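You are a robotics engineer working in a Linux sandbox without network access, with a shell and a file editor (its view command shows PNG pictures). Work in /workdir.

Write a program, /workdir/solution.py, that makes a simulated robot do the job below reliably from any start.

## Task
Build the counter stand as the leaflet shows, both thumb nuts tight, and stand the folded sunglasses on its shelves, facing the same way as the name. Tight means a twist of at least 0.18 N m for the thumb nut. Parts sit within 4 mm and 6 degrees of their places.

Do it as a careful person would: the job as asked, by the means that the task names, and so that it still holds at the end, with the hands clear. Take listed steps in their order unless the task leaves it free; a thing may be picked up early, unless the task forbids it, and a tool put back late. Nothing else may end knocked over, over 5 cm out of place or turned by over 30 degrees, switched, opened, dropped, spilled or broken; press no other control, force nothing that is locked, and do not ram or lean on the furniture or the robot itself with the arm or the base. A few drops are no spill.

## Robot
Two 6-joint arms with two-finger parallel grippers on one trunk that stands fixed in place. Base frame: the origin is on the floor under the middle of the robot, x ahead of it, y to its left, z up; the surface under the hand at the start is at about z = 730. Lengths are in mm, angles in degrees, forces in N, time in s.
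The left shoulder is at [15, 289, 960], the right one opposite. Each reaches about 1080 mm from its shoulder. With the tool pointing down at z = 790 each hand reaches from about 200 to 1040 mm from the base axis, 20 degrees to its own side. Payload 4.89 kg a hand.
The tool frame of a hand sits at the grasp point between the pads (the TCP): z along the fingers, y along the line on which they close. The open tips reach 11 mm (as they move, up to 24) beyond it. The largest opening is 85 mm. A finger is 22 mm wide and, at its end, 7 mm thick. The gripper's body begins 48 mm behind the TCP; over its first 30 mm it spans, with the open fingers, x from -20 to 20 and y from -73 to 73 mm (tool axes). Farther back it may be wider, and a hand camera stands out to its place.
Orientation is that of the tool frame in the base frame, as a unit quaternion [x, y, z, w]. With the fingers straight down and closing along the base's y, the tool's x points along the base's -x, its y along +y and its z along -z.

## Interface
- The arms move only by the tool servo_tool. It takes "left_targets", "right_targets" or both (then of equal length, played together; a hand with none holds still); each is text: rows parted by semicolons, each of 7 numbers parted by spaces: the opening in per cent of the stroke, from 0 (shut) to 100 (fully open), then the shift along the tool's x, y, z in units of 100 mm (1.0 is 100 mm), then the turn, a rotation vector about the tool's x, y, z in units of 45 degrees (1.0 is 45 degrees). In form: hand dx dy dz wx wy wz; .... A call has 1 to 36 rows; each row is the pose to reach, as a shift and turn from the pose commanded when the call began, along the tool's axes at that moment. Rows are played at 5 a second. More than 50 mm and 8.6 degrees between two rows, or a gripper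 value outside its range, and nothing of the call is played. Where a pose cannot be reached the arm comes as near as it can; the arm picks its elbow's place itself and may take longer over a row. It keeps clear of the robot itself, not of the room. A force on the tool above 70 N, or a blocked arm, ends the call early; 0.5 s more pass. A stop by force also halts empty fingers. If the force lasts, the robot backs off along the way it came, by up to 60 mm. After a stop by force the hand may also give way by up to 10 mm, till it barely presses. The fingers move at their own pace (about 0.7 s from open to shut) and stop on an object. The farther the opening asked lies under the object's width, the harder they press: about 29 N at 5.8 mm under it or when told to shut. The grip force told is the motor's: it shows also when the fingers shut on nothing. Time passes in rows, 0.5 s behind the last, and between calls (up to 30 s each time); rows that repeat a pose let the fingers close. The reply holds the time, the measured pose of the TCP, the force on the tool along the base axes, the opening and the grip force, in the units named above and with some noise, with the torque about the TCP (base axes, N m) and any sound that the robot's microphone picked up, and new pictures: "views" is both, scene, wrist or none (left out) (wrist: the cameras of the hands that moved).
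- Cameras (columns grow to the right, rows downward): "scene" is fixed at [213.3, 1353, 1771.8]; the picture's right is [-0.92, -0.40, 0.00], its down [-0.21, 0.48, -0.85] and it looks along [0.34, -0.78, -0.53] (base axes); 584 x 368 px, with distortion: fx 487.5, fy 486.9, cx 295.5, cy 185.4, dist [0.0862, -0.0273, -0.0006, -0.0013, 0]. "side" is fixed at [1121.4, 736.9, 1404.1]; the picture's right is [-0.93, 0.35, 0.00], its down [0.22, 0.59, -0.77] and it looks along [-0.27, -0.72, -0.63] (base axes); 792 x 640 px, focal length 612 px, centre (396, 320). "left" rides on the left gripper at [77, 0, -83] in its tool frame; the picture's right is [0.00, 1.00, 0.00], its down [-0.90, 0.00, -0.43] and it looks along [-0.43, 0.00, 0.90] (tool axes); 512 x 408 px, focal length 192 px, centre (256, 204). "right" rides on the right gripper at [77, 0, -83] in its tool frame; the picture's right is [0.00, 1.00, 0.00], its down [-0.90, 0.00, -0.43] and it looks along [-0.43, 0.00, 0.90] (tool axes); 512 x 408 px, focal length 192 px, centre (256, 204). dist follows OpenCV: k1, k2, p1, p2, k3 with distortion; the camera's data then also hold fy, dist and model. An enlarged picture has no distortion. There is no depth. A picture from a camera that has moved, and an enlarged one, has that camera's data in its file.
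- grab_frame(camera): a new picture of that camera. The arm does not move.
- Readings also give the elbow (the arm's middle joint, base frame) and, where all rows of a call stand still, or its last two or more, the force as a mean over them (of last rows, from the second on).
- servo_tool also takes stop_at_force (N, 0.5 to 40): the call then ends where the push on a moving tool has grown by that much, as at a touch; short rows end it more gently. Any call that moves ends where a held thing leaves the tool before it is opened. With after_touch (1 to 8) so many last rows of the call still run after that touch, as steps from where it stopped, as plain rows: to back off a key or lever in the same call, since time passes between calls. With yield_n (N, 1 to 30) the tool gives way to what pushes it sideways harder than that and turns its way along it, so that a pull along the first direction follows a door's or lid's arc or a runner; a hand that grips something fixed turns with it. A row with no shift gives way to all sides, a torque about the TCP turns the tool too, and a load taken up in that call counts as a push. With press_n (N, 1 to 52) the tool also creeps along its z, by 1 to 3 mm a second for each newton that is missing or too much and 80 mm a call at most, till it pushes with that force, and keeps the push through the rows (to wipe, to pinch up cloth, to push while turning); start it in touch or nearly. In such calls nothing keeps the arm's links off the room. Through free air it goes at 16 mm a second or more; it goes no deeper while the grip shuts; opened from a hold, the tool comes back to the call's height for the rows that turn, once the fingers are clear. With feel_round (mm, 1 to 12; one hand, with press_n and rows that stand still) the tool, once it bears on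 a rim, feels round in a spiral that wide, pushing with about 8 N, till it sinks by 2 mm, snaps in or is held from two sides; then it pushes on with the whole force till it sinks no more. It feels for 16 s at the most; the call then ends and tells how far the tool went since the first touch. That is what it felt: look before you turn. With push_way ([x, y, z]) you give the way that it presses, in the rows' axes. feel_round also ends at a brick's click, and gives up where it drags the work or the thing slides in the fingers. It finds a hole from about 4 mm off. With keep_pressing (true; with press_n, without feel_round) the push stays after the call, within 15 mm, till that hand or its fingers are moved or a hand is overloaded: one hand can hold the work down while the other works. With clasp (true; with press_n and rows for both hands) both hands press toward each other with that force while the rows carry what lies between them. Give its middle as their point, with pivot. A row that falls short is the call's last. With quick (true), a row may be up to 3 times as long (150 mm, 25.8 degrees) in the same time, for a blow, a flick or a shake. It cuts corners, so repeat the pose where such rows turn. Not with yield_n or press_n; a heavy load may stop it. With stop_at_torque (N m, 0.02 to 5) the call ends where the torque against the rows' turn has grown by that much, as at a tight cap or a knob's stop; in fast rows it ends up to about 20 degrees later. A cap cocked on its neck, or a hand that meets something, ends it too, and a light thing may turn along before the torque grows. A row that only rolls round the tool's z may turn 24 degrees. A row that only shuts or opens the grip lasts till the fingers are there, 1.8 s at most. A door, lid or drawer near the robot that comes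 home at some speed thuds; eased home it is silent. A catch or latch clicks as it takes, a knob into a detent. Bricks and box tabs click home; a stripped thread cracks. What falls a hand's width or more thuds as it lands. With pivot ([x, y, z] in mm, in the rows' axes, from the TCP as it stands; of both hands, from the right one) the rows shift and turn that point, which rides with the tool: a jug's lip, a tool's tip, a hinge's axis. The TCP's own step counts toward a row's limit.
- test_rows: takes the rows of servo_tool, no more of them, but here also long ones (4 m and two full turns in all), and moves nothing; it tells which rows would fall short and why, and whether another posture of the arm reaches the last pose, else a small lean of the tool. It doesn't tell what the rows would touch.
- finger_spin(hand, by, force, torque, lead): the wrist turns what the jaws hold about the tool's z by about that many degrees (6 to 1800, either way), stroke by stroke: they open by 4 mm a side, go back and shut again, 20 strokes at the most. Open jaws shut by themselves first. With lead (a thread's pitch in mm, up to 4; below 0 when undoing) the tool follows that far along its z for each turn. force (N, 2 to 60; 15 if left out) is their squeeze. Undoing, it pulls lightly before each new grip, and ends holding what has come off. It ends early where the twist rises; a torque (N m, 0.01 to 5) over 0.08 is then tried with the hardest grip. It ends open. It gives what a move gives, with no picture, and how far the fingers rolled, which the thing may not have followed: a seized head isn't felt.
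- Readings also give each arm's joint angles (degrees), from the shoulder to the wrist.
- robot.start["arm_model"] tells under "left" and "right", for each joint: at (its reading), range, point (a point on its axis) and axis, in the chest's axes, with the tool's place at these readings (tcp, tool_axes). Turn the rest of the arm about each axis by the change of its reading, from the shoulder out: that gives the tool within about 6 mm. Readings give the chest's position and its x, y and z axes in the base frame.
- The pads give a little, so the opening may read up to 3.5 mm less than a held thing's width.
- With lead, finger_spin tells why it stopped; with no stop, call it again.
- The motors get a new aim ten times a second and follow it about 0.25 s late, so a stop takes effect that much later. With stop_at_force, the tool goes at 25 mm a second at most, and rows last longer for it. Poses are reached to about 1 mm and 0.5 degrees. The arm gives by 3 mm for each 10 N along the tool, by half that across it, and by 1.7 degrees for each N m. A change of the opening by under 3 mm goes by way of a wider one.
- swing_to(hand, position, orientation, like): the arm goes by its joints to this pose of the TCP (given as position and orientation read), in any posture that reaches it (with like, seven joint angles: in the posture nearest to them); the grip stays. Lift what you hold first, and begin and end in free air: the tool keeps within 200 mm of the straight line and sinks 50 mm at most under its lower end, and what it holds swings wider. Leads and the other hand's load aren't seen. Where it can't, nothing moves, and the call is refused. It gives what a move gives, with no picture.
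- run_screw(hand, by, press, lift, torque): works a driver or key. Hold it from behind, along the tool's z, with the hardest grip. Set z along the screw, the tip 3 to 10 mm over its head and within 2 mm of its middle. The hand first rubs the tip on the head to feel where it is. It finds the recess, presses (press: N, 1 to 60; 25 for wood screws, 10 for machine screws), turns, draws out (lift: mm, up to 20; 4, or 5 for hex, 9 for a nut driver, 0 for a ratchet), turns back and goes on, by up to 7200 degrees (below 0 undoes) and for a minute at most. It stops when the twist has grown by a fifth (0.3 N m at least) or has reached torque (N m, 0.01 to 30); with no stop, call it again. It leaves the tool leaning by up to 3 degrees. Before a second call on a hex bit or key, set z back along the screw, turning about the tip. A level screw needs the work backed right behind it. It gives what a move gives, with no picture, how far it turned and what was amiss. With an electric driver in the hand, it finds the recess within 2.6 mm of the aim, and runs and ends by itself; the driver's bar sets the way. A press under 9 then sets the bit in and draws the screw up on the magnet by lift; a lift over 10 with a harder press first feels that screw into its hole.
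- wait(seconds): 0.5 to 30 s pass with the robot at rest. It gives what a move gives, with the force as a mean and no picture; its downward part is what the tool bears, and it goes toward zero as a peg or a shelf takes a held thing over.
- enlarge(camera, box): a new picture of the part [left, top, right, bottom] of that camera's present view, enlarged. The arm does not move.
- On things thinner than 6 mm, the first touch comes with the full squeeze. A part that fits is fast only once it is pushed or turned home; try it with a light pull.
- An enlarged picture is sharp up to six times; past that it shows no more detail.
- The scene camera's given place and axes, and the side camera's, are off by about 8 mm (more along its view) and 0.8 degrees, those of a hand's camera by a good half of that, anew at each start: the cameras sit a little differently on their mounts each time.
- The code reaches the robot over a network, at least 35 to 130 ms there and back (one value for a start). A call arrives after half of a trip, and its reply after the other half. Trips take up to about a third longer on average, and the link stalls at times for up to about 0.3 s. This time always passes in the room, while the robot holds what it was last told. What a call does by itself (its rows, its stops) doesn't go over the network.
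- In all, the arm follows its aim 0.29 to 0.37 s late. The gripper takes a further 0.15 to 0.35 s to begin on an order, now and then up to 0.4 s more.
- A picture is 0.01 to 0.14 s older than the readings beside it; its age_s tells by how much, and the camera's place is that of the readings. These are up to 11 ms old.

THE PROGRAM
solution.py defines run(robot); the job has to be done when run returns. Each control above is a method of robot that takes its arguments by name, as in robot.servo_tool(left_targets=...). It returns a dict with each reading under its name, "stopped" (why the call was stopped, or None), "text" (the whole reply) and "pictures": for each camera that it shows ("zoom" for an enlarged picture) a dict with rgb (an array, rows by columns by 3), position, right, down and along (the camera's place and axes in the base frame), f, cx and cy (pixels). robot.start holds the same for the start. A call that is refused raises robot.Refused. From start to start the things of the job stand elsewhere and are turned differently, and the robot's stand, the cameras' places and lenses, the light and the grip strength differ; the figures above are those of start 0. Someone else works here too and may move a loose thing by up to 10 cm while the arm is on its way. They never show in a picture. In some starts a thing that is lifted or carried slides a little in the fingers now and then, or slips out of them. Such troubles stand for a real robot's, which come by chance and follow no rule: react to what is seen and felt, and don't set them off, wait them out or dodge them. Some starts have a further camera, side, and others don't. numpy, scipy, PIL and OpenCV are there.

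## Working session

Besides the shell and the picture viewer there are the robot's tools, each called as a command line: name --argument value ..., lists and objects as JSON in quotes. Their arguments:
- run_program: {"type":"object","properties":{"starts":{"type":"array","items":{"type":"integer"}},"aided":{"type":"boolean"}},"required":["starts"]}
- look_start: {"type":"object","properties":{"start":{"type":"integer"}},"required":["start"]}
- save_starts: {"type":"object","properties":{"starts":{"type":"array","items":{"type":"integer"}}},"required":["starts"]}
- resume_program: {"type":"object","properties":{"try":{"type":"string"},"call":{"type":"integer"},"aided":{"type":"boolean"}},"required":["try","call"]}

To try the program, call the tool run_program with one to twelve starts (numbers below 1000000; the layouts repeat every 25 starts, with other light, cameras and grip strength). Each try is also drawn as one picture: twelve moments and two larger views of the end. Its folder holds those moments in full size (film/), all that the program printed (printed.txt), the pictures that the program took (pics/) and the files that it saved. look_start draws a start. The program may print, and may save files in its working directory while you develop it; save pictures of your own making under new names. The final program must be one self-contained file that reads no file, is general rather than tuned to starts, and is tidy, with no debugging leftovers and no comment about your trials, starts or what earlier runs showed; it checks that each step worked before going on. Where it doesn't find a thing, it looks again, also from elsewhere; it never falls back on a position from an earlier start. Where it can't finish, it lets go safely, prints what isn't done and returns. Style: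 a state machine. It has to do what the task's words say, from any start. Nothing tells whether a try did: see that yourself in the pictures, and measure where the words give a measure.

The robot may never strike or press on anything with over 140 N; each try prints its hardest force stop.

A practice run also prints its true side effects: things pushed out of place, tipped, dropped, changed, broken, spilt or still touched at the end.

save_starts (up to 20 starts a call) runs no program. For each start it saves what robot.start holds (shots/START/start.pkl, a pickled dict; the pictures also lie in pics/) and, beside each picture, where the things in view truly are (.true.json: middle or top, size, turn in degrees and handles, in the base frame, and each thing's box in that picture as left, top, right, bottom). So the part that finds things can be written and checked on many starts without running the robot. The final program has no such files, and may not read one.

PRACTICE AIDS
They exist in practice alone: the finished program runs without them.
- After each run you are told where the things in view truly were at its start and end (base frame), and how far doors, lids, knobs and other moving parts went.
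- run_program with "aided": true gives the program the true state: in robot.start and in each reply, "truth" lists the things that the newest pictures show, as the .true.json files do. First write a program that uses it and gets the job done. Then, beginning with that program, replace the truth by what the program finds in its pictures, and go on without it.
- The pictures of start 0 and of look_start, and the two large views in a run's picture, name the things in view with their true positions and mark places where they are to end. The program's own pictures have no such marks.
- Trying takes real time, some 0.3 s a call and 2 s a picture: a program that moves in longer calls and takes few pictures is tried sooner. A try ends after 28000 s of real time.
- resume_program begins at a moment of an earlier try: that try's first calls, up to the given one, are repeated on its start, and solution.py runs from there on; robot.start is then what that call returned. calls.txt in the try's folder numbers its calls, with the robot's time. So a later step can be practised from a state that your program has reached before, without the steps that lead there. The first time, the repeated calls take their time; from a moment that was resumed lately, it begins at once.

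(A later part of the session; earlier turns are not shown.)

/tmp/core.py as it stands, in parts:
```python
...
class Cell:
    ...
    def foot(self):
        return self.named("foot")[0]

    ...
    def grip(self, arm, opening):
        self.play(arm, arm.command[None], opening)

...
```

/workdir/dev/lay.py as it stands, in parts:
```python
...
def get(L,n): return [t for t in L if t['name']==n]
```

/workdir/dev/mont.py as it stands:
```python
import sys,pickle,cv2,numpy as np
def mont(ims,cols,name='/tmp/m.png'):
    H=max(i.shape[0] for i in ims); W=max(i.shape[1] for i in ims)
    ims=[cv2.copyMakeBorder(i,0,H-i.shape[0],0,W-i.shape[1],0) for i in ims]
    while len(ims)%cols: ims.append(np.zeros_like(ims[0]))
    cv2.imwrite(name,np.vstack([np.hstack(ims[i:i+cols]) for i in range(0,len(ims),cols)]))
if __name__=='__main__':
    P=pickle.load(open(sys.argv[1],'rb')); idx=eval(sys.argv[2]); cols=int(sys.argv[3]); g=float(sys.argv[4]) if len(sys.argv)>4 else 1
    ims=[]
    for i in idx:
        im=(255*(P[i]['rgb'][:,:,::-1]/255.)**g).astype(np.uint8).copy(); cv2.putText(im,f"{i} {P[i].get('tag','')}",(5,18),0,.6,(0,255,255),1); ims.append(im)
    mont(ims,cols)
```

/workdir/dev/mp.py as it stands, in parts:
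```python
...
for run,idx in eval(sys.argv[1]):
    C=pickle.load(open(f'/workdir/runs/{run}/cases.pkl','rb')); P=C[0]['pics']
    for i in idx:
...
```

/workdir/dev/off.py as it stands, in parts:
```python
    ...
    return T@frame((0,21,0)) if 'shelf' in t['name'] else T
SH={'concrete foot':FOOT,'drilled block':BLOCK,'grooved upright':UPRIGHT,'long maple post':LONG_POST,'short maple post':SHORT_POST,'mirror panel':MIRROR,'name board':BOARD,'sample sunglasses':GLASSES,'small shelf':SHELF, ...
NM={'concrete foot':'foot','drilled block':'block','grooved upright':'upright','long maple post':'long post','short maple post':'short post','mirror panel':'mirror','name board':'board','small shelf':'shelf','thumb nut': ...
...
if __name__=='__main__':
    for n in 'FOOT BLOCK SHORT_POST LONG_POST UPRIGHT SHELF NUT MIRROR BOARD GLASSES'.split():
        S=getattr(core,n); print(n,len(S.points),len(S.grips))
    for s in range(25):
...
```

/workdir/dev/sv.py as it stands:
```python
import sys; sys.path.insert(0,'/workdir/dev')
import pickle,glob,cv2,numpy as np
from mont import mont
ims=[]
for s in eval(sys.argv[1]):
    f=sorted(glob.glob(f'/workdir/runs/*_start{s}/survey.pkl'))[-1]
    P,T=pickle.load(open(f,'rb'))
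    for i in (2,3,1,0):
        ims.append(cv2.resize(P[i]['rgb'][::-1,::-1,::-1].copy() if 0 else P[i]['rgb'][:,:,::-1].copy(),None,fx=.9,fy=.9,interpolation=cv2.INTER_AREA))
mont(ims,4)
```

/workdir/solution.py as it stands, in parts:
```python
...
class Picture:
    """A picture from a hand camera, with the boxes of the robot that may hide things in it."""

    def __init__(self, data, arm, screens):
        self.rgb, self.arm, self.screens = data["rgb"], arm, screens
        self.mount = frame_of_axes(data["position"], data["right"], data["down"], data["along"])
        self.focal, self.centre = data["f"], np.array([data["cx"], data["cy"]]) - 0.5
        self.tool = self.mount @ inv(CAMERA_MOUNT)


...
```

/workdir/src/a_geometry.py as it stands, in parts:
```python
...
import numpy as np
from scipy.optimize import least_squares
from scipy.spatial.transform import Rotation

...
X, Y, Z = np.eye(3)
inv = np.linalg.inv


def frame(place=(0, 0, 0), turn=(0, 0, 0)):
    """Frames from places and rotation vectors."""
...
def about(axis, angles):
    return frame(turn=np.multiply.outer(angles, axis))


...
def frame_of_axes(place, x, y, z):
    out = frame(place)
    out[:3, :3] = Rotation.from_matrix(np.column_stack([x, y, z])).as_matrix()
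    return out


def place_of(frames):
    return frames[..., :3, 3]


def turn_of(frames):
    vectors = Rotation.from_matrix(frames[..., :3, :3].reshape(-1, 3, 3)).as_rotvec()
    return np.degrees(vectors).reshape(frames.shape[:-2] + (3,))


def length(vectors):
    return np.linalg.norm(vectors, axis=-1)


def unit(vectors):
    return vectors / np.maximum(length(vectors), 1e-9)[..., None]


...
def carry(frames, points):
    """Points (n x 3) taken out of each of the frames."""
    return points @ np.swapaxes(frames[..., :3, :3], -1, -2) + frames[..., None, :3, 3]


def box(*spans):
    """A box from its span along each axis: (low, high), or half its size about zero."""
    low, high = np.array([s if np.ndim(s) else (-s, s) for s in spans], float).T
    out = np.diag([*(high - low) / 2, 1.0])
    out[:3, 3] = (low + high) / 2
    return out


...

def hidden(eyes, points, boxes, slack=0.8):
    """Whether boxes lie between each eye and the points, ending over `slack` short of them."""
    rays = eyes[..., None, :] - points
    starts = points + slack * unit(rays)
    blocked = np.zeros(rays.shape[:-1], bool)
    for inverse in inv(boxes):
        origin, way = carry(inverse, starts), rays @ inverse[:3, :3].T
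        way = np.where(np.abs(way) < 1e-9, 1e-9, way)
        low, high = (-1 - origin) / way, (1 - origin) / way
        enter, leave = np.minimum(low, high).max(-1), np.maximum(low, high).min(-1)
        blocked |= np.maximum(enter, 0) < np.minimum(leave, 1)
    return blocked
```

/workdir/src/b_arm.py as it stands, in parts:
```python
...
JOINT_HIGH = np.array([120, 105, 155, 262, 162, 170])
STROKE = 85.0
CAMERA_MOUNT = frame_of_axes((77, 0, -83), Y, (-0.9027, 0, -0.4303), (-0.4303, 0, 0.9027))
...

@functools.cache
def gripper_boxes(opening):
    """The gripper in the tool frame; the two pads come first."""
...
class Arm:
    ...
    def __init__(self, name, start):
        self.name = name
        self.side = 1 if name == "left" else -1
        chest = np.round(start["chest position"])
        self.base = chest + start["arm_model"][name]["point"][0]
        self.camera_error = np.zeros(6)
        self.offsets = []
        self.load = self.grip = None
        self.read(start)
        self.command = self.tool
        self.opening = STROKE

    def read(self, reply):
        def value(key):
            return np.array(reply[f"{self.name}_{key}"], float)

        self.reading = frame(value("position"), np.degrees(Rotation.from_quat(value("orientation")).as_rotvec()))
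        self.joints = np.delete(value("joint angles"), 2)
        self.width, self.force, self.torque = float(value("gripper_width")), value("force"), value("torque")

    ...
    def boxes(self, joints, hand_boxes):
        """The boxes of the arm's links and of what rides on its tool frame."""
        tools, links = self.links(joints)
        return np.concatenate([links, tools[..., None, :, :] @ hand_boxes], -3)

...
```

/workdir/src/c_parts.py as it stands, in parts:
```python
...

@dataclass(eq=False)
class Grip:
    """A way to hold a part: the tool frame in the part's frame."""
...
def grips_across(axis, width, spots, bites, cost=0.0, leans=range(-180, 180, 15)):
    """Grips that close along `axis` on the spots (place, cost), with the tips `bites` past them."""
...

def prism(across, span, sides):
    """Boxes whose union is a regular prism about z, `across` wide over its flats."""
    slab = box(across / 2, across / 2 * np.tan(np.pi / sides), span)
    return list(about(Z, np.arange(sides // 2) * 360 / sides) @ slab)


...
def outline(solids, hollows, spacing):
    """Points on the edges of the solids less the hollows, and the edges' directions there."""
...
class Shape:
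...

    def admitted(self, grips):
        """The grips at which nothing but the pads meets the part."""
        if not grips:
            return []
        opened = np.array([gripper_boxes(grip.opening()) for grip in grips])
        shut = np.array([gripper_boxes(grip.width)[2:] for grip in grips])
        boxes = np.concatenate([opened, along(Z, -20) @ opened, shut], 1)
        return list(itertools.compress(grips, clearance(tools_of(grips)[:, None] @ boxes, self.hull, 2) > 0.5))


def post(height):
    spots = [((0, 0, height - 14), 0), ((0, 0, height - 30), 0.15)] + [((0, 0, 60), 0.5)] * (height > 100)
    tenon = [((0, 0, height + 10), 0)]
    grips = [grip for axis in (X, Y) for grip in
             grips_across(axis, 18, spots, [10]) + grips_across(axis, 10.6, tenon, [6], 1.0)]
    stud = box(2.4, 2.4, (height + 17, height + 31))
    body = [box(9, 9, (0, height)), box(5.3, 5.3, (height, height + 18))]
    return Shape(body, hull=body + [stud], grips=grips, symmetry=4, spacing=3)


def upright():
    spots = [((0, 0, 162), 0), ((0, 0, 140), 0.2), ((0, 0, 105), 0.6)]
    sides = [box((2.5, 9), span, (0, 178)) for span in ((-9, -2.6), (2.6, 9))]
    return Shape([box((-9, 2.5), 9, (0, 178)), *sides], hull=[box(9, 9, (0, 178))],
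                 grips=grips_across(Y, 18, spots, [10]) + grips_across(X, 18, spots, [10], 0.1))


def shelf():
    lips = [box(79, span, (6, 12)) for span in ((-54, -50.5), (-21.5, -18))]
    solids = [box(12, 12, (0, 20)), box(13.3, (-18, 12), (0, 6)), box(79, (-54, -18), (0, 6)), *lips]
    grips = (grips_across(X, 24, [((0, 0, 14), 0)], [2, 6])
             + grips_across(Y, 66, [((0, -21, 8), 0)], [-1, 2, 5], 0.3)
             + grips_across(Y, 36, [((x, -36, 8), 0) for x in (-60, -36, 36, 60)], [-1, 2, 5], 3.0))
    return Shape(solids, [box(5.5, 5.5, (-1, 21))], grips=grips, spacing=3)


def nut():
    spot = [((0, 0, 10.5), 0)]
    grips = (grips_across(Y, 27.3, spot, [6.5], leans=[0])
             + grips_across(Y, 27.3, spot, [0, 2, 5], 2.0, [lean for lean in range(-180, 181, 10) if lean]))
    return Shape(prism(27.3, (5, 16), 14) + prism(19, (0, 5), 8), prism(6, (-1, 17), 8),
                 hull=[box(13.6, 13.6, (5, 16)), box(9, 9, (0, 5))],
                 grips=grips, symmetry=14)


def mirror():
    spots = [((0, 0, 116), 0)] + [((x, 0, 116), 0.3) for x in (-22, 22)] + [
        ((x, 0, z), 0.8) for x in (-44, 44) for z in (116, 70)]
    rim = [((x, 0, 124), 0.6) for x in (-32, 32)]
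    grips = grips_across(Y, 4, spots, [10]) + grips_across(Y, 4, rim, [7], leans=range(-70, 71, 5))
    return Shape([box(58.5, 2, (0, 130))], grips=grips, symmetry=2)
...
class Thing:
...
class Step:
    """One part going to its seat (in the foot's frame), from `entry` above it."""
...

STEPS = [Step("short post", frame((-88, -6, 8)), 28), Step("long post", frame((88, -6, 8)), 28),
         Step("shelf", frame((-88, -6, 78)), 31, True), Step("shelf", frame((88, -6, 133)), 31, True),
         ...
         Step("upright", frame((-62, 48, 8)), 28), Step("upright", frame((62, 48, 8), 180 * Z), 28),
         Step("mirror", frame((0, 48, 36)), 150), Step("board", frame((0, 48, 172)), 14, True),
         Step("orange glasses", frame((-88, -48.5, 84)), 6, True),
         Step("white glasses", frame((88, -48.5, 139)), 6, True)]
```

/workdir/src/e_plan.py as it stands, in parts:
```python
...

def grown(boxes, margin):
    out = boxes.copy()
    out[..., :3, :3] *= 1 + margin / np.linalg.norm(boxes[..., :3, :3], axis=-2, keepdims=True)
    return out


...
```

```bash
cd /workdir; python3 -c "
import pickle
P,T=pickle.load(open('runs/009_start0/survey.pkl','rb')); print(len(P),type(T)); 
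for p in P: print({k:(getattr(v,'shape',None) or (v if k!='truth' else v[:1])) for k,v in p.items()})
print(list(T)[:2] if not isinstance(T,dict) else list(T.items())[:2])
C=pickle.load(open('runs/010_start2/cases.pkl','rb')); print(C[0]['truth'][0]); print([ (t['name'],t['centre'],t['yaw'],t['size']) for t in C[0]['truth']])
P=pickle.load(open('runs/006_start0/pics.pkl','rb')); print(len(P),[p.get('tag') for p in P], P[0].keys())
"; python3 dev/sv.py 'range(4)'
```

```text
4 <class 'list'>
{'position': (3,), 'right': (3,), 'down': (3,), 'along': (3,), 'f': 345.9, 'cx': 256.0, 'cy': 332.0, 'age_s': 0.036, 'rgb': (408, 512, 3), 'hand': 'right'}
{'position': (3,), 'right': (3,), 'down': (3,), 'along': (3,), 'f': 345.9, 'cx': 256.0, 'cy': 332.0, 'age_s': 0.024, 'rgb': (408, 512, 3), 'hand': 'right'}
{'position': (3,), 'right': (3,), 'down': (3,), 'along': (3,), 'f': 345.9, 'cx': 256.0, 'cy': 332.0, 'age_s': 0.031, 'rgb': (408, 512, 3), 'hand': 'left'}
{'position': (3,), 'right': (3,), 'down': (3,), 'along': (3,), 'f': 345.9, 'cx': 256.0, 'cy': 332.0, 'age_s': 0.053, 'rgb': (408, 512, 3), 'hand': 'left'}
[{'name': 'concrete foot', 'centre': [832.0, -104.0, 748.0], 'size': [340.0, 140.0, 36.0], 'yaw': 71.0, 'tilt': 0, 'foot_top_z': [730.0, 766.0]}, {'name': 'short maple post', 'centre': [733.0, 236.0, 787.0], 'size': [18.0, 18.0, 101.0], 'yaw': -86.0, 'tilt': 0, 'foot_top_z': [736.0, 837.0]}]
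{'name': 'concrete foot', 'centre': [830.0, -75.0, 748.0], 'size': [340.0, 140.0, 36.0], 'yaw': 107.0, 'tilt': 0, 'foot_top_z': [730.0, 766.0]}
[('concrete foot', [830.0, -75.0, 748.0], 107.0, [340.0, 140.0, 36.0]), ('short maple post', [677.0, 256.0, 787.0], -66.0, [18.0, 18.0, 101.0]), ('small shelf', [757.0, -516.0, 740.0], -43.0, [158.0, 66.0, 20.0]), ('sample sunglasses', [631.0, -69.0, 752.0], -88.0, [143.0, 6.0, 44.0]), ('long maple post', [713.0, 173.0, 814.0], -66.0, [18.0, 18.0, 156.0]), ('small shelf', [897.0, -380.0, 740.0], -89.0, [158.0, 66.0, 20.0]), ('sample sunglasses', [669.0, -244.0, 751.0], -84.0, [143.0, 6.0, 43.0]), ('grooved upright', [746.0, 286.0, 825.0], -66.0, [18.0, 18.0, 178.0]), ('grooved upright', [782.0, 203.0, 825.0], 114.0, [18.0, 18.0, 178.0]), ('mirror panel', [836.0, 276.0, 801.0], -66.0, [117.0, 4.0, 130.0]), ('name board', [1067.0, -334.0, 746.0], -157.0, [160.0, 28.0, 32.0]), ('thumb nut', [816.0, -345.0, 738.0], 69.0, [28.0, 28.0, 16.0]), ('thumb nut', [729.0, -334.0, 738.0], 173.0, [28.0, 28.0, 16.0]), ('drilled block', [761.0, 243.0, 743.0], -66.0, [160.0, 204.0, 26.0])]
20 ['foot', 'foot', 'foot', 'foot', 'shelf', 'shelf', 'shelf', 'shelf2', 'nut', 'nut', 'white', 'white', 'white', 'orange', 'board', 'board', 'block', 'short', 'upr', 'mirror'] dict_keys(['position', 'right', 'down', 'along', 'f', 'cx', 'cy', 'age_s', 'rgb', 'tag', 'hand', 'tcp'])
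```

```bash
cd /workdir; cp -r src /tmp/src_old; python3 - <<'EOF'
import re
s=open('src/c_parts.py').read()
a=s.index('def prism('); b=s.index('    def admitted(')
new='''def prism(radius, span, sides=12):
    """Boxes whose union is a regular prism about z, with its corners at the radius."""
    slab = box(radius * np.cos(np.pi / sides), radius * np.sin(np.pi / sides), span)
    return list(about(Z, np.arange(sides // 2) * 360 / sides) @ slab)


def inside(points, boxes):
    if not len(boxes):
        return np.zeros(len(points), bool)
    return (np.abs(carry(inv(boxes), points)) < 1).all(-1).any(0)


def steps_along(half, spacing):
    """Evenly spread points on the line from -half to half."""
    count = int(np.ceil(2 * length(half) / spacing))
    return np.outer((np.arange(count) + 0.5) / count * 2 - 1, half)


def box_edges(solids, hollows=(), spacing=3.0):
    """The outer edges of the solids less the hollows: rows of a point and the normals on its two sides."""
    rows = []
    for shape, axis in itertools.product([*solids, *hollows], range(3)):
        way, first, second = np.roll(shape[:3, :3].T, -axis, 0)
        signs = np.array(list(itertools.product((-1, 1), repeat=2)))
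        for corner in signs @ [first, second]:
            points = shape[:3, 3] + corner + steps_along(way, spacing)
            probes = [points + 0.2 * side for side in signs @ unit(np.array([first, second]))]
            filled = np.array([inside(probe, solids) & ~inside(probe, hollows) for probe in probes])
            normals = -signs[filled.argmax(0), :, None] * unit(np.array([first, second]))
            rows.append(np.concatenate([points[:, None], normals], 1)[filled.sum(0) == 1])
    return np.concatenate(rows)


def rim_edges(middle, first, second, facing, outer=1, count=32):
    """The edge of an ellipse with the given half axes, on a face with the normal `facing`."""
    angles = np.linspace(0, 2 * np.pi, count, endpoint=False)[:, None]
    points = middle + np.cos(angles) * first + np.sin(angles) * second
    normals = unit(np.cos(angles) * first / (first @ first) + np.sin(angles) * second / (second @ second))
    return np.stack([points, outer * normals, np.tile(facing, (count, 1))], 1)


def limb_edges(radius, heights):
    """The lines on a cylinder about z that can form its outline."""
    turns = about(Z, np.arange(0, 360, 15))[:, :3, :3]
    normals = about(Z, [-7.5, 7.5])[:, :3, 0]
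    return np.concatenate([np.array([(radius, 0, z), *normals]) @ np.swapaxes(turns, 1, 2) for z in heights])


def box_faces(solids, spacing):
    """The surface of the solids: rows of a point and its normal, as long as the area that it stands for."""
    rows = []
    for shape, axis, sign in itertools.product(solids, range(3), (-1, 1)):
        out, first, second = np.roll(shape[:3, :3].T, -axis, 0)
        grid = (steps_along(first, spacing)[:, None] + steps_along(second, spacing)).reshape(-1, 3)
        points = shape[:3, 3] + sign * out + grid
        normal = sign * unit(out) * length(first) * length(second) / len(grid)
        rows += [(point, normal) for point in points[~inside(points + 0.2 * unit(normal), solids)]]
    return np.array(rows)


class Shape:
    """What is known of one kind of thing: its solids, its looks and the ways to hold it."""

    def __init__(self, solids, colour, edges=None, faces=None, hull=None, grips=(), symmetry=1):
        self.solids = np.array(solids)
        self.colour = colour
        self.hull = self.solids if hull is None else np.array(hull)
        self.corners = carry(self.hull, CUBE).reshape(-1, 3)
        self.middle = (self.corners.min(0) + self.corners.max(0)) / 2
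        self.radius = length(self.corners - self.middle).max()
        self.edges = box_edges(solids) if edges is None else edges
        self.faces = box_faces(solids, self.radius / 10) if faces is None else faces
        self.turns = about(Z, np.arange(symmetry) * 360 / symmetry)
        self.grips = self.admitted(grips)

'''
s=s[:a]+new+s[b:]
a=s.index('def post('); b=s.index('@dataclass(eq=False)\nclass Thing')
new='''def post(height):
    spots = [((0, 0, height - 14), 0), ((0, 0, height - 30), 0.15)] + [((0, 0, 60), 0.5)] * (height > 100)
    tenon = [((0, 0, height + 10), 0)]
    grips = [grip for axis in (X, Y) for grip in
             grips_across(axis, 18, spots, [10]) + grips_across(axis, 10.6, tenon, [6], 1.0)]
    body = [box(9, 9, (0, height)), box(5.3, 5.3, (height, height + 18))]
    edges = np.concatenate([box_edges(body, spacing=2.5), limb_edges(2.4, height + np.arange(20, 30, 1.5))])
    return Shape(body, "maple", edges, hull=body + [box(2.4, 2.4, (height + 17, height + 31))], grips=grips, symmetry=4)


def upright():
    spots = [((0, 0, 162), 0), ((0, 0, 140), 0.2), ((0, 0, 105), 0.6)]
    body = [box(9, 9, (0, 178))]
    return Shape(body, "black", box_edges(body, [box((2.5, 10), 2.6, (28, 179))]),
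                 grips=grips_across(Y, 18, spots, [10]) + grips_across(X, 18, spots, [10], 0.1))


def shelf():
    lips = [box(79, span, (6, 12)) for span in ((-54, -50.5), (-21.5, -18))]
    solids = [box(12, 12, (0, 20)), box(13.3, (-18, 12), (0, 6)), box(79, (-54, -18), (0, 6)), *lips]
    grips = (grips_across(X, 24, [((0, 0, 14), 0)], [2, 6])
             + grips_across(Y, 66, [((0, -21, 8), 0)], [-1, 2, 5], 0.3)
             + grips_across(Y, 36, [((x, -36, 8), 0) for x in (-60, -36, 36, 60)], [-1, 2, 5], 3.0))
    return Shape(solids, "black", box_edges(solids, [box(5.5, 5.5, (-1, 21))], 2.5), grips=grips)


def nut():
    spot = [((0, 0, 10.5), 0)]
    grips = (grips_across(Y, 27.3, spot, [6.5], leans=[0])
             + grips_across(Y, 27.3, spot, [0, 2, 5], 2.0, [lean for lean in range(-180, 181, 10) if lean]))
    rims = [(16, 13.8, Z, 1), (5, 13.8, -Z, 1), (0, 9.5, -Z, 1), (16, 3, Z, -1), (0, 3, -Z, -1)]
    edges = [rim_edges(z * Z, radius * X, radius * Y, facing, outer) for z, radius, facing, outer in rims]
    return Shape(prism(13.6, (5, 16)) + prism(9.3, (0, 5)), "brass", np.concatenate(edges + [limb_edges(13.8, range(6, 16))]),
                 hull=[box(13.6, 13.6, (5, 16)), box(9, 9, (0, 5))], grips=grips, symmetry=14)


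def mirror():
    spots = [((0, 0, 116), 0)] + [((x, 0, 116), 0.3) for x in (-22, 22)] + [
        ((x, 0, z), 0.8) for x in (-44, 44) for z in (116, 70)]
    rim = [((x, 0, 124), 0.6) for x in (-32, 32)]
    grips = grips_across(Y, 4, spots, [10]) + grips_across(Y, 4, rim, [7], leans=range(-70, 71, 5))
    return Shape([box(58.5, 2, (0, 130))], None, grips=grips, symmetry=2)


def board():
    spots = [((x, 0, 19), abs(x) / 50) for x in (-62, -30, 0, 30, 62)]
    return Shape([box(80, 14, (0, 32))], "maple", grips=grips_across(Y, 28, spots, [2, 10]))


def sunglasses(colour):
    rims = [rim_edges((x, y, 21.5), wide * X, high * Z, np.sign(y) * Y, outer)
            for x in (-36, 36) for y in (-3, 3) for wide, high, outer in ((30, 21.5, 1), (26, 17.5, -1))]
    arms = [box((64, 71.5), (-3, 11), (27, 37)), box((-71.5, -64), (-3, 7), (27, 37))]
    spots = [((x, 6.5, 32), abs(x) / 100) for x in (-54, -36, 0, 36, 54)]
    grips = grips_across(Y, 19, spots, [10])
    grips += [replace(grip, slack=8, cost=grip.cost + 0.8) for grip in grips]
    return Shape([box(60, (-2, 3), (6, 37))], colour, np.concatenate(rims + [box_edges(arms)]),
                 hull=[box(71.5, (-3, 16), (27, 43)), box(66, (-3, 16), (0, 27))], grips=grips)


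def socket_block(size, places, colour):
    """A slab with square holes; the colour "pit" is that of the holes."""
    slab = [box(size[0] / 2, size[1] / 2, (0, size[2]))]
    holes = [frame((x, y, size[2])) @ box(9.2, 9.2, 0.5) for x, y in places]
    edges = np.concatenate([box_edges(slab, spacing=6), box_edges(slab, holes, 2.3)[len(box_edges(slab, spacing=2.3)):]])
    return Shape(slab, colour, edges, box_faces(holes, 5) if colour == "pit" else None)


FOOT_HOLES = np.array([(-88, -6), (88, -6), (-62, 48), (62, 48)], float)
FOOT_HEIGHT = 36.0
FOOT = socket_block((340, 140, FOOT_HEIGHT), FOOT_HOLES, "pit")
BLOCK = socket_block((160, 204, 26), [(-45, -71.5), (45, -71.5), (-45, 3.5), (45, 3.5)], "slate")
EASEL = Shape([about(X, -32) @ box(205, (-2, 2), (0, 315))], "paper", hull=[about(X, -32) @ box(205, (-2, 60), (0, 315))])
SHORT_POST, LONG_POST, UPRIGHT, SHELF, NUT = post(70), post(125), upright(), shelf(), nut()
MIRROR, BOARD, ORANGE_GLASSES, WHITE_GLASSES = mirror(), board(), sunglasses("orange"), sunglasses("white")


'''
s=s[:a]+new+s[b:]
s=s.replace('Step("board", frame((0, 48, 172)), 14, True)','Step("board", frame((0, 48, 174)), 12, True)')
open('src/c_parts.py','w').write(s)
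g=open('src/a_geometry.py').read()
g=g.replace("inv = np.linalg.inv\n","CUBE = np.array(list(itertools.product((-1.0, 1.0), repeat=3)))\ninv = np.linalg.inv\n").replace("from scipy.optimize import least_squares\n","")
a=g.index('def hidden(')
g=g[:a]+'''def first_hit(starts, rays, boxes):
    """After how many of its own lengths each ray meets a box (inf: never)."""
    nearest = np.full(np.broadcast_shapes(starts.shape, rays.shape)[:-1], np.inf)
    for inverse in inv(boxes):
        origin, way = carry(inverse, starts), rays @ inverse[:3, :3].T
        way = np.where(np.abs(way) < 1e-9, 1e-9, way)
        low, high = (-1 - origin) / way, (1 - origin) / way
        enter, leave = np.maximum(np.minimum(low, high).max(-1), 0), np.maximum(low, high).min(-1)
        nearest = np.where(enter < leave, np.minimum(nearest, enter), nearest)
    return nearest


def hidden(eyes, points, boxes, slack=0.8):
    """Whether boxes lie between each eye and the points, ending over `slack` short of them."""
    rays = eyes[..., None, :] - points
    return first_hit(points + slack * unit(rays), rays, boxes) < 1


def grown(boxes, margin):
    out = boxes.copy()
    out[..., :3, :3] *= 1 + margin / np.linalg.norm(boxes[..., :3, :3], axis=-2, keepdims=True)
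    return out


'''
open('src/a_geometry.py','w').write(g)
e=open('src/e_plan.py').read()
a=e.index('def grown('); b=e.index('@functools.cache\ndef hand_boxes')
open('src/e_plan.py','w').write(e[:a]+e[b:])
EOF
cat > src/d_vision.py <<'EOF'
# ---------------------------------------------------------------------------- vision

FRAME_SIZE = np.array([512, 408])
FOCAL = 191.8
EDGE_WAYS = 8
CAMERA_DOUBT = np.array([5, 5, 5, 0.6, 0.6, 0.6])


def ramp(values, zero, one):
    return np.clip((values - zero) / (one - zero), 0, 1)


def all_of(*shares):
    return np.minimum.reduce(shares)


def shifted(shifts):
    """Frames from rows of three shifts and three turns."""
    return frame(shifts[..., :3], shifts[..., 3:])


def sample(image, pixels):
    """The image's values between its pixels."""
    rows = pixels.reshape(-1, pixels.shape[-2], 2).astype(np.float32)
    values = cv2.remap(image, rows, None, cv2.INTER_LINEAR, borderMode=cv2.BORDER_REPLICATE)
    return values.reshape(pixels.shape[:-1] + image.shape[2:])


def showing(edges, eyes):
    """How plainly edges show from the eyes (in their own frame): 1 on the outline, less on a crease."""
    sights = eyes[..., None, :] - edges[:, 0]
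    first, second = ((sights * edges[:, side]).sum(-1) > 0 for side in (1, 2))
    return (first ^ second) + 0.5 * (first & second & ((edges[:, 1] * edges[:, 2]).sum(-1) < 0.7))


class Picture:
    """A picture from a hand camera, with the boxes of the robot that may hide things in it."""

    def __init__(self, data, arm, screens):
        self.rgb, self.arm, self.screens = data["rgb"], arm, screens
        self.mount = frame_of_axes(data["position"], data["right"], data["down"], data["along"])
        self.focal, self.centre = data["f"], np.array([data["cx"], data["cy"]]) - 0.5
        self.size = np.array(self.rgb.shape[1::-1])
        self.tool = self.mount @ inv(CAMERA_MOUNT)
        self.tone = np.log(cv2.GaussianBlur(self.rgb.astype(np.float32), (0, 0), 0.9) + 6)

    @property
    def camera(self):
        return self.mount @ shifted(self.arm.camera_error)

    def pixels(self, local):
        """Where points in the camera's frame show."""
        return self.focal * local[..., :2] / np.maximum(local[..., 2:], 1) + self.centre

    def project(self, points):
        return self.pixels(carry(inv(self.camera), points))

    def within(self, pixels, margin=3):
        return ((pixels > margin) & (pixels < self.size - 1 - margin)).all(-1)

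    def rays(self, pixels):
        local = np.concatenate([(pixels - self.centre) / self.focal, np.ones_like(pixels[..., :1])], -1)
        return local @ self.camera[:3, :3].T

    def depths(self, boxes):
        """The depth of the nearest box at each pixel."""
        grid = np.stack(np.meshgrid(*(np.arange(1.5, size, 4) for size in self.size)), -1)
        depths = np.full(grid.shape[:2], 1e4, np.float32)
        for shape, corners in zip(boxes, carry(inv(self.camera) @ boxes, CUBE)):
            if corners[:, 2].max() > 0:
                pixels = self.pixels(corners) / 4
                (left, top), (right, bottom) = np.clip([pixels.min(0) - 1, pixels.max(0) + 2], 0, 1e4).astype(int)
                part = np.s_[top:bottom, left:right]
                depths[part] = np.minimum(depths[part], first_hit(self.camera[None, :3, 3], self.rays(grid[part]), shape[None]))
        return cv2.resize(cv2.erode(depths, np.ones((2, 2))), self.size, interpolation=cv2.INTER_NEAREST)

    def tint(self, colour):
        """For each pixel, from 0 to 1, how well it fits a material. Colours count relative to the table's."""
        red, light, blue = np.moveaxis(self.tone - self.arm.table_tone, -1, 0)
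        red, blue = red - light, blue - light
        match colour:
            case "table":
                return all_of(ramp(abs(blue), 0.07, 0.045), ramp(abs(red), 0.05, 0.03), ramp(light, -0.7, -0.5))
            case "maple":
                return all_of(ramp(red - blue, 0.08, 0.14), ramp(red, 0.025, 0.05), ramp(blue, -0.33, -0.25), ramp(red, 0.22, 0.15))
            case "slate":
                return all_of(ramp(blue - red, 0.16, 0.23), ramp(light, -1.5, -1.2))
            case "black":
                glossy = all_of(ramp(blue, 0.02, 0.045), ramp(light, -0.1, -0.3), ramp(blue - red, 0.23, 0.17))
                return np.maximum(all_of(ramp(light, -0.8, -1.2), ramp(blue, -0.1, 0)), glossy)
            case "brass":
                return all_of(ramp(blue, -0.17, -0.33), ramp(red + 0.15 * blue, 0.22, 0.14))
            case "orange":
                return ramp(red + 0.15 * blue, 0.14, 0.3)
            case "paper":
                return all_of(ramp(blue, 0.02, 0.04), ramp(light, -0.9, -0.7), ramp(blue - red, 0.15, 0.11))
            case "white":
                plain = cv2.morphologyEx(cv2.GaussianBlur(blue, (0, 0), 1.5), cv2.MORPH_OPEN, self.disc(40))
                return ramp(blue - np.clip(plain, -0.02, 0.03), 0.015, 0.04)
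            case "pit":
                depth = cv2.morphologyEx(light, cv2.MORPH_BLACKHAT, self.disc(40))
                return all_of(ramp(depth, 0.1, 0.3), ramp(blue, 0.06, 0.02), ramp(red, 0.08, 0.05))

    def disc(self, size):
        """A patch that covers about `size` of the table."""
        return np.ones([int(size * self.focal / (self.mount[2, 3] - TABLE_HEIGHT)) | 1] * 2, np.uint8)

    @functools.cached_property
    def noise(self):
        """The usual slope of the tone where there is no edge."""
        return max(np.median(length(np.gradient(self.tone, axis=1))), 0.002)

    @functools.cached_property
    def edge_distances(self):
        """For each of the ways an edge can run, each pixel's distance from the nearest such edge."""
        dx, dy = (cv2.Sobel(self.tone, cv2.CV_32F, *order, scale=1 / 8) for order in ((1, 0), (0, 1)))
        scale = 10 / self.noise
        edges = cv2.Canny(*((slope * scale).astype(np.int16) for slope in (dx, dy)), 18, 36, L2gradient=True) > 0
        ways = np.arctan2(2 * (dx * dy).sum(-1), (dx ** 2 - dy ** 2).sum(-1)) / 2 + np.pi / 2
        near = [edges & (np.cos(2 * (ways - k * np.pi / EDGE_WAYS)) > 0.75) for k in range(EDGE_WAYS)]
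        return np.array([cv2.distanceTransform((~mask).astype(np.uint8), cv2.DIST_L2, 3) for mask in near])

    def edge_matches(self, edges, pose, reach, boxes):
        """Seeks the plain edges of a thing within `reach`: their points, normals, image places and weights."""
        eye = place_of(self.camera)
        points = carry(pose, edges[:, 0])
        pixels = self.project(points)
        ways = self.project(points + unit(np.cross(edges[:, 1], edges[:, 2])) @ pose[:3, :3].T) - pixels
        scales = self.focal / np.maximum((points - eye) @ self.camera[:3, 2], 1)
        weights = showing(edges, place_of(inv(pose) @ self.camera)) * self.within(pixels, 5) * length(ways) / scales
        live = weights > 0.15
        live[live] = ~hidden(eye, points[live], boxes)
        if not live.any():
            return None
        pixels, ways, scales = pixels[live], unit(ways[live]), scales[live]
        normals, span = ways[:, ::-1] * (1, -1), np.maximum(reach * scales, 2.0)
        shares = np.linspace(-1, 1, 25)
        line = pixels[:, None] + np.multiply.outer(span, shares)[..., None] * normals[:, None]
        slopes = length(sum(sample(self.tone, line + (aside * ways + side * 0.7 * normals)[:, None]) * side
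                            for aside in (-1.5, 0, 1.5) for side in (-1, 1))) / 4.2
        before, middle, after = slopes[:, :-2], slopes[:, 1:-1], slopes[:, 2:]
        merits = ((middle > before) & (middle >= after) & (middle > 1.5 * self.noise)) * np.sqrt(middle) * np.exp(-shares[1:-1] ** 2)
        best = np.arange(len(line)), merits.argmax(1)
        fine = (before - after)[best] / np.minimum(2 * (before + after - 2 * middle)[best], -1e-9)
        offsets = span * (shares[1:-1][best[1]] + np.clip(fine, -0.5, 0.5) * (shares[1] - shares[0]))
        found = (merits[best] > 0) * ramp(middle[best] / self.noise, 1, 6)
        return Matches(self, edges[live, 0], normals / np.hypot(0.25 * scales, 0.45)[:, None],
                       pixels + offsets[:, None] * normals, weights[live], found)


@dataclass
class Matches:
    """Points on a thing's edges and where a picture shows them. The normals scale pixels to likely errors."""
    picture: Picture
    points: np.ndarray
    normals: np.ndarray
    pixels: np.ndarray
    weights: np.ndarray
    found: np.ndarray

    def errors(self, poses, camera_errors):
        local = carry(inv(self.picture.mount @ shifted(camera_errors)) @ poses, self.points)
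        return ((self.picture.pixels(local) - self.pixels) * self.normals).sum(-1)


class View:
    """A picture made ready to judge poses of one shape by its colour and its edges."""

    def __init__(self, picture, shape, boxes):
        self.picture = picture
        self.depths = picture.depths(np.concatenate([picture.screens, boxes]))
        self.gain = np.zeros(self.depths.shape, np.float32)
        if shape.colour:
            self.gain = 2 * picture.tint(shape.colour).astype(np.float32) - 1
        rng = np.random.default_rng(0)
        self.edges, self.faces = (rng.permutation(rows)[:count] for rows, count in ((shape.edges, 260), (shape.faces, 260)))

    def discount(self, doubtful):
        """Trusts the colour less where other things may have caused it."""
        self.gain = np.where(doubtful, np.minimum(self.gain, 0.15), self.gain)

    def locate(self, relative, points):
        local = carry(relative, points).astype(np.float32)
        pixels = self.picture.pixels(local)
        column, row = np.moveaxis(np.clip(pixels + 0.5, 0, self.picture.size - 1).astype(int), -1, 0)
        seen = self.picture.within(pixels, 1) & (local[..., 2] < self.depths[row, column] + 3) & (local[..., 2] > 20)
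        return local, row, column, seen

    def agreement(self, poses, tolerance):
        """For each pose: how much speaks for it (-1 to 1), and how much of the shape is in sight."""
        relative = inv(self.picture.camera) @ poses
        eyes = place_of(inv(relative))
        local, row, column, seen = self.locate(relative, self.edges[:, 0])
        tangents = unit(np.cross(self.edges[:, 1], self.edges[:, 2])) @ np.swapaxes(relative[:, :3, :3], 1, 2)
        ways = tangents[..., :2] - tangents[..., 2:] * local[..., :2] / np.maximum(local[..., 2:], 1)
        bins = np.rint(np.arctan2(ways[..., 1], ways[..., 0]) * EDGE_WAYS / np.pi).astype(int) % EDGE_WAYS
        allowed = tolerance * self.picture.focal / np.maximum(local[..., 2], 20) + 1.5
        hits = np.maximum(1 - self.picture.edge_distances[bins, row, column] / allowed, -0.3)
        weights = showing(self.edges, eyes) * length(ways)
        weights = seen * weights / (weights.sum(1, keepdims=True) + 1e-9)
        _, row, column, seen = self.locate(relative, self.faces[:, 0])
        areas = np.maximum(((eyes[:, None] - self.faces[:, 0]) * self.faces[:, 1]).sum(-1), 0)
        areas = seen * areas / (areas.sum(1, keepdims=True) + 1e-9)
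        return np.array([(weights * hits + areas * self.gain[row, column]).sum(1), (weights + areas).sum(1)]) / 2


@dataclass
class Guess:
    """A shape's supposed pose, and how far it may be off along and about the axes of a pivot."""
    shape: Shape
    pose: np.ndarray
    pivot: np.ndarray
    doubt: np.ndarray

    def poses(self, shifts):
        return self.pivot @ shifted(shifts) @ inv(self.pivot) @ self.pose

    def search(self, views, shifts=None, scatter=None):
        """The shift that the views speak for most, by random search from the given or from likely shifts."""
        rng = np.random.default_rng(1)
        doubt = np.asarray(self.doubt, float)
        if shifts is None:
            shifts, scatter = rng.normal(size=(600, 6)) * doubt * np.linspace(0, 1.5, 600)[:, None], doubt * 0.4
        shifts = shifts[:, None]
        for chains, share in ((40, 1), (20, 0.7), (10, 0.5), (6, 0.35), (4, 0.25), (2, 0.15), (1, 0.1), (1, 0)):
            flat = shifts.reshape(-1, 6)
            tolerance = 1 + share * min(np.max(scatter), 4)
            scores = sum(view.agreement(self.poses(flat), tolerance)[0] for view in views)
            scores = (scores - 0.006 * ((flat / np.maximum(doubt, 1e-6)) ** 2).sum(1)).reshape(shifts.shape[:2])
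            best = shifts[np.arange(len(shifts)), scores.argmax(1)][np.argsort(-scores.max(1))[:chains]]
            count = 10 + 100 // chains
            shifts = best[:, None] + rng.normal(size=(chains, count, 6)) * scatter * share * (np.arange(count) > 0)[:, None]
        return best[0]

    def polish(self, pictures, boxes, shift, reaches=(2.5, 1.5, 1, 1), arms=()):
        """Fits the shape's edges to the pictures, and with them the errors of the cameras of `arms`."""
        doubt = np.concatenate([self.doubt] + [CAMERA_DOUBT] * len(arms))
        values = np.concatenate([shift] + [arm.camera_error for arm in arms])
        probes = np.vstack([0 * doubt, 0.01 * np.eye(len(doubt))])
        for reach in reaches:
            pose = self.poses(values[:6])
            screens = np.concatenate([boxes, pose @ self.shape.solids])
            matches = [picture.edge_matches(self.shape.edges, pose, reach, np.concatenate([picture.screens, screens]))
                       for picture in pictures]
            matches = [match for match in matches if match]
            if not matches:
                return Fit(pose, 0.0, 0.0, np.asarray(self.doubt))
            weights, found = (np.concatenate([getattr(match, key) for match in matches]) for key in ("weights", "found"))
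            for _ in range(4):
                trials = values + probes
                cameras = dict(zip(arms, np.split(trials, len(arms) + 1, 1)[1:]))
                errors = np.concatenate([match.errors(self.poses(trials[:, :6]), cameras.get(match.picture.arm, match.picture.arm.camera_error))
                                         for match in matches], 1)
                slopes = (errors[1:] - errors[0]) * 100 * doubt[:, None]
                trust = 0.15 * weights * found / (1 + (errors[0] / reach) ** 2) ** 1.5
                spread = inv((slopes * trust) @ slopes.T + np.eye(len(doubt)))
                values -= doubt * (spread @ (slopes @ (trust * errors[0]) + values / np.maximum(doubt, 1e-9)))
            for arm, error in zip(arms, values[6:].reshape(-1, 6)):
                arm.camera_error = error.copy()
        quality = (weights * (found > 0) * (np.abs(errors[0]) < 2)).sum() / weights.sum()
        return Fit(self.poses(values[:6]), quality, weights.sum(), (doubt * np.sqrt(np.diag(spread)))[:6])


@dataclass
class Fit:
    """A measured pose, the share of its edges in sight that were found, their number, and its doubt."""
    pose: np.ndarray
    quality: float
    support: float
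    doubt: np.ndarray


EOF
sed -i 's/^STROKE = 85.0/STROKE = 85.0\nTABLE_HEIGHT = 730.0/; s/        self.camera_error = np.zeros(6)/        self.camera_error = np.zeros(6)\n        self.table_tone = np.zeros(3, np.float32)/' src/b_arm.py
sed -i "s/'sample sunglasses':GLASSES/'sample sunglasses':WHITE_GLASSES/; s/MIRROR BOARD GLASSES/MIRROR BOARD WHITE_GLASSES EASEL/; s/len(S.points)/len(S.edges),len(S.faces)/" dev/off.py
cat > dev/vl.py <<'EOF'
from off import *
import types
from mont import mont
SHAPE={'foot':FOOT,'block':BLOCK,'upright':UPRIGHT,'long post':LONG_POST,'short post':SHORT_POST,'mirror':MIRROR,'board':BOARD,'shelf':SHELF,'nut':NUT,'orange glasses':ORANGE_GLASSES,'white glasses':WHITE_GLASSES,'easel':EASEL}
class A:
    def __init__(s,n): s.name=n; s.camera_error=np.zeros(6); s.table_tone=np.zeros(3,np.float32)
def pic_of(p,arms):
    m=p['mount']; return Picture(dict(rgb=cv2.imdecode(p['png'],1),position=m[:3,3],right=m[:3,0],down=m[:3,1],along=m[:3,2],f=p['focal'],cx=p['centre'][0]+.5,cy=p['centre'][1]+.5),arms[p['arm']],p['screens'])
def load(run):
    C=pickle.load(open(f'/workdir/runs/{run}/cases.pkl','rb')); arms={n:A(n) for n in('left','right')}
    for c in C:
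        c['P']=[pic_of(p,arms) for p in c['pics']]; c['T']=[Thing(n,SHAPE[n],T) for n,T in c['things']]
    return C,arms
def solids(T,*wo): return np.concatenate([np.zeros((0,4,4))]+[t.pose@t.shape.solids for t in T if t not in wo])
def draw(pic,items,k=1.0,g=.7,boxes=None,crop=None,label=None):
    im=cv2.resize((255*(pic.rgb[:,:,::-1]/255.)**g).astype(np.uint8),None,fx=k,fy=k,interpolation=cv2.INTER_CUBIC)
    for shape,pose,*col in items:
        w=showing(shape.edges,place_of(inv(pose)@pic.camera)); P=carry(pose,shape.edges[:,0])
        hid=hidden(place_of(pic.camera),P,np.concatenate([pose@shape.solids]+([pic.screens,boxes] if boxes is not None else [])))
        for u,ww in zip(((pic.project(P)+.5)*k-.5)[~hid],w[~hid]):
            if ww>0 and abs(u).max()<5000: cv2.circle(im,tuple(np.round(u*16).astype(int)),10,col[0] if col else ((0,255,0) if ww>.7 else (255,255,0)),-1,cv2.LINE_AA,4)
    if crop:
        u=pic.project(carry(items[0][1],items[0][0].corners))*k; lo=np.clip(u.min(0)-crop,0,None).astype(int); hi=(u.max(0)+crop).astype(int); im=im[lo[1]:hi[1],lo[0]:hi[0]].copy()
    if label: cv2.putText(im,label,(3,14),0,.5,(0,255,255),1)
    return im
EOF
cat > dev/v1.py <<'EOF'
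from vl import *
for run in ['010_start0','010_start2','010_start3','010_start6']:
    C,arms=load(run); T=C[0]['T']; foot=[t for t in T if t.name=='foot'][0]
    pics=C[1]['P']+C[0]['P']; t0=time.time()
    g=Guess(FOOT,foot.pose,foot.pose,np.array([10,10,3,.2,.2,3.]))
    f=g.polish(pics,solids(T,foot),np.zeros(6),(12,12,8,8,5,3,2,1.5,1,1),list(arms.values()))
    d=inv(foot.pose)@f.pose
    print(run,'%.1fs'%(time.time()-t0),place_of(d),turn_of(d),'q %.2f n %d'%(f.quality,f.support),f.doubt,[a.camera_error for a in arms.values()],[round(p.noise,4) for p in pics[::3]])
    if run=='010_start2': mont([draw(p,[(FOOT,f.pose)],1.2,boxes=solids(T,foot)) for p in C[1]['P']],3)
EOF
cd dev; python3 off.py | head -12; python3 v1.py
```

```text
import 1.8
FOOT 348 192 0
BLOCK 264 532 0
SHORT_POST 396 309 240
LONG_POST 484 237 276
UPRIGHT 286 258 200
SHELF 615 430 572
NUT 400 966 218
MIRROR 340 478 294
BOARD 300 352 298
WHITE_GLASSES 348 202 304
EASEL 980 474 0
import 1.5
010_start0 2.1s [ 0.33 -0.78  0.39] [-0.19 -0.16  0.3 ] q 0.91 n 1568 [0.16 0.2  0.22 0.1  0.06 0.04] [array([ 1.35, -1.2 , -6.58, -0.2 ,  0.11,  0.34]), array([-0.08, -0.15,  0.18, -0.5 , -0.23,  0.45])] [np.float32(0.0064), np.float32(0.0055), np.float32(0.0036), np.float32(0.0032), np.float32(0.0052)]
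010_start2 2.2s [-0.04  0.38  0.98] [-0.24 -0.01 -0.34] q 0.85 n 1618 [0.15 0.22 0.22 0.1  0.06 0.05] [array([-2.52, -4.25,  6.22, -0.09,  0.  ,  0.11]), array([ 3.99, -1.45,  1.6 , -0.37,  0.3 , -0.07])] [np.float32(0.005), np.float32(0.0056), np.float32(0.0039), np.float32(0.0035), np.float32(0.0056)]
010_start3 2.1s [-0.14 -0.17  0.3 ] [0.15 0.05 0.4 ] q 0.88 n 1587 [0.16 0.21 0.21 0.11 0.06 0.05] [array([-0.75,  1.92, -5.15,  0.21,  0.06, -0.4 ]), array([-1.21, -0.8 ,  4.05, -0.05, -0.23, -0.1 ])] [np.float32(0.0055), np.float32(0.0061), np.float32(0.0037), np.float32(0.0034), np.float32(0.005)]
010_start6 2.1s [ 0.47 -1.6  -0.34] [0.12 0.21 0.31] q 0.88 n 1663 [0.17 0.12 0.22 0.12 0.05 0.04] [array([-3.61,  1.74, -4.6 , -0.13, -0.43, -0.27]), array([ 2.88,  3.16,  1.15, -0.01,  0.06, -0.32])] [np.float32(0.0048), np.float32(0.0062), np.float32(0.004), np.float32(0.0039), np.float32(0.0051)]
```

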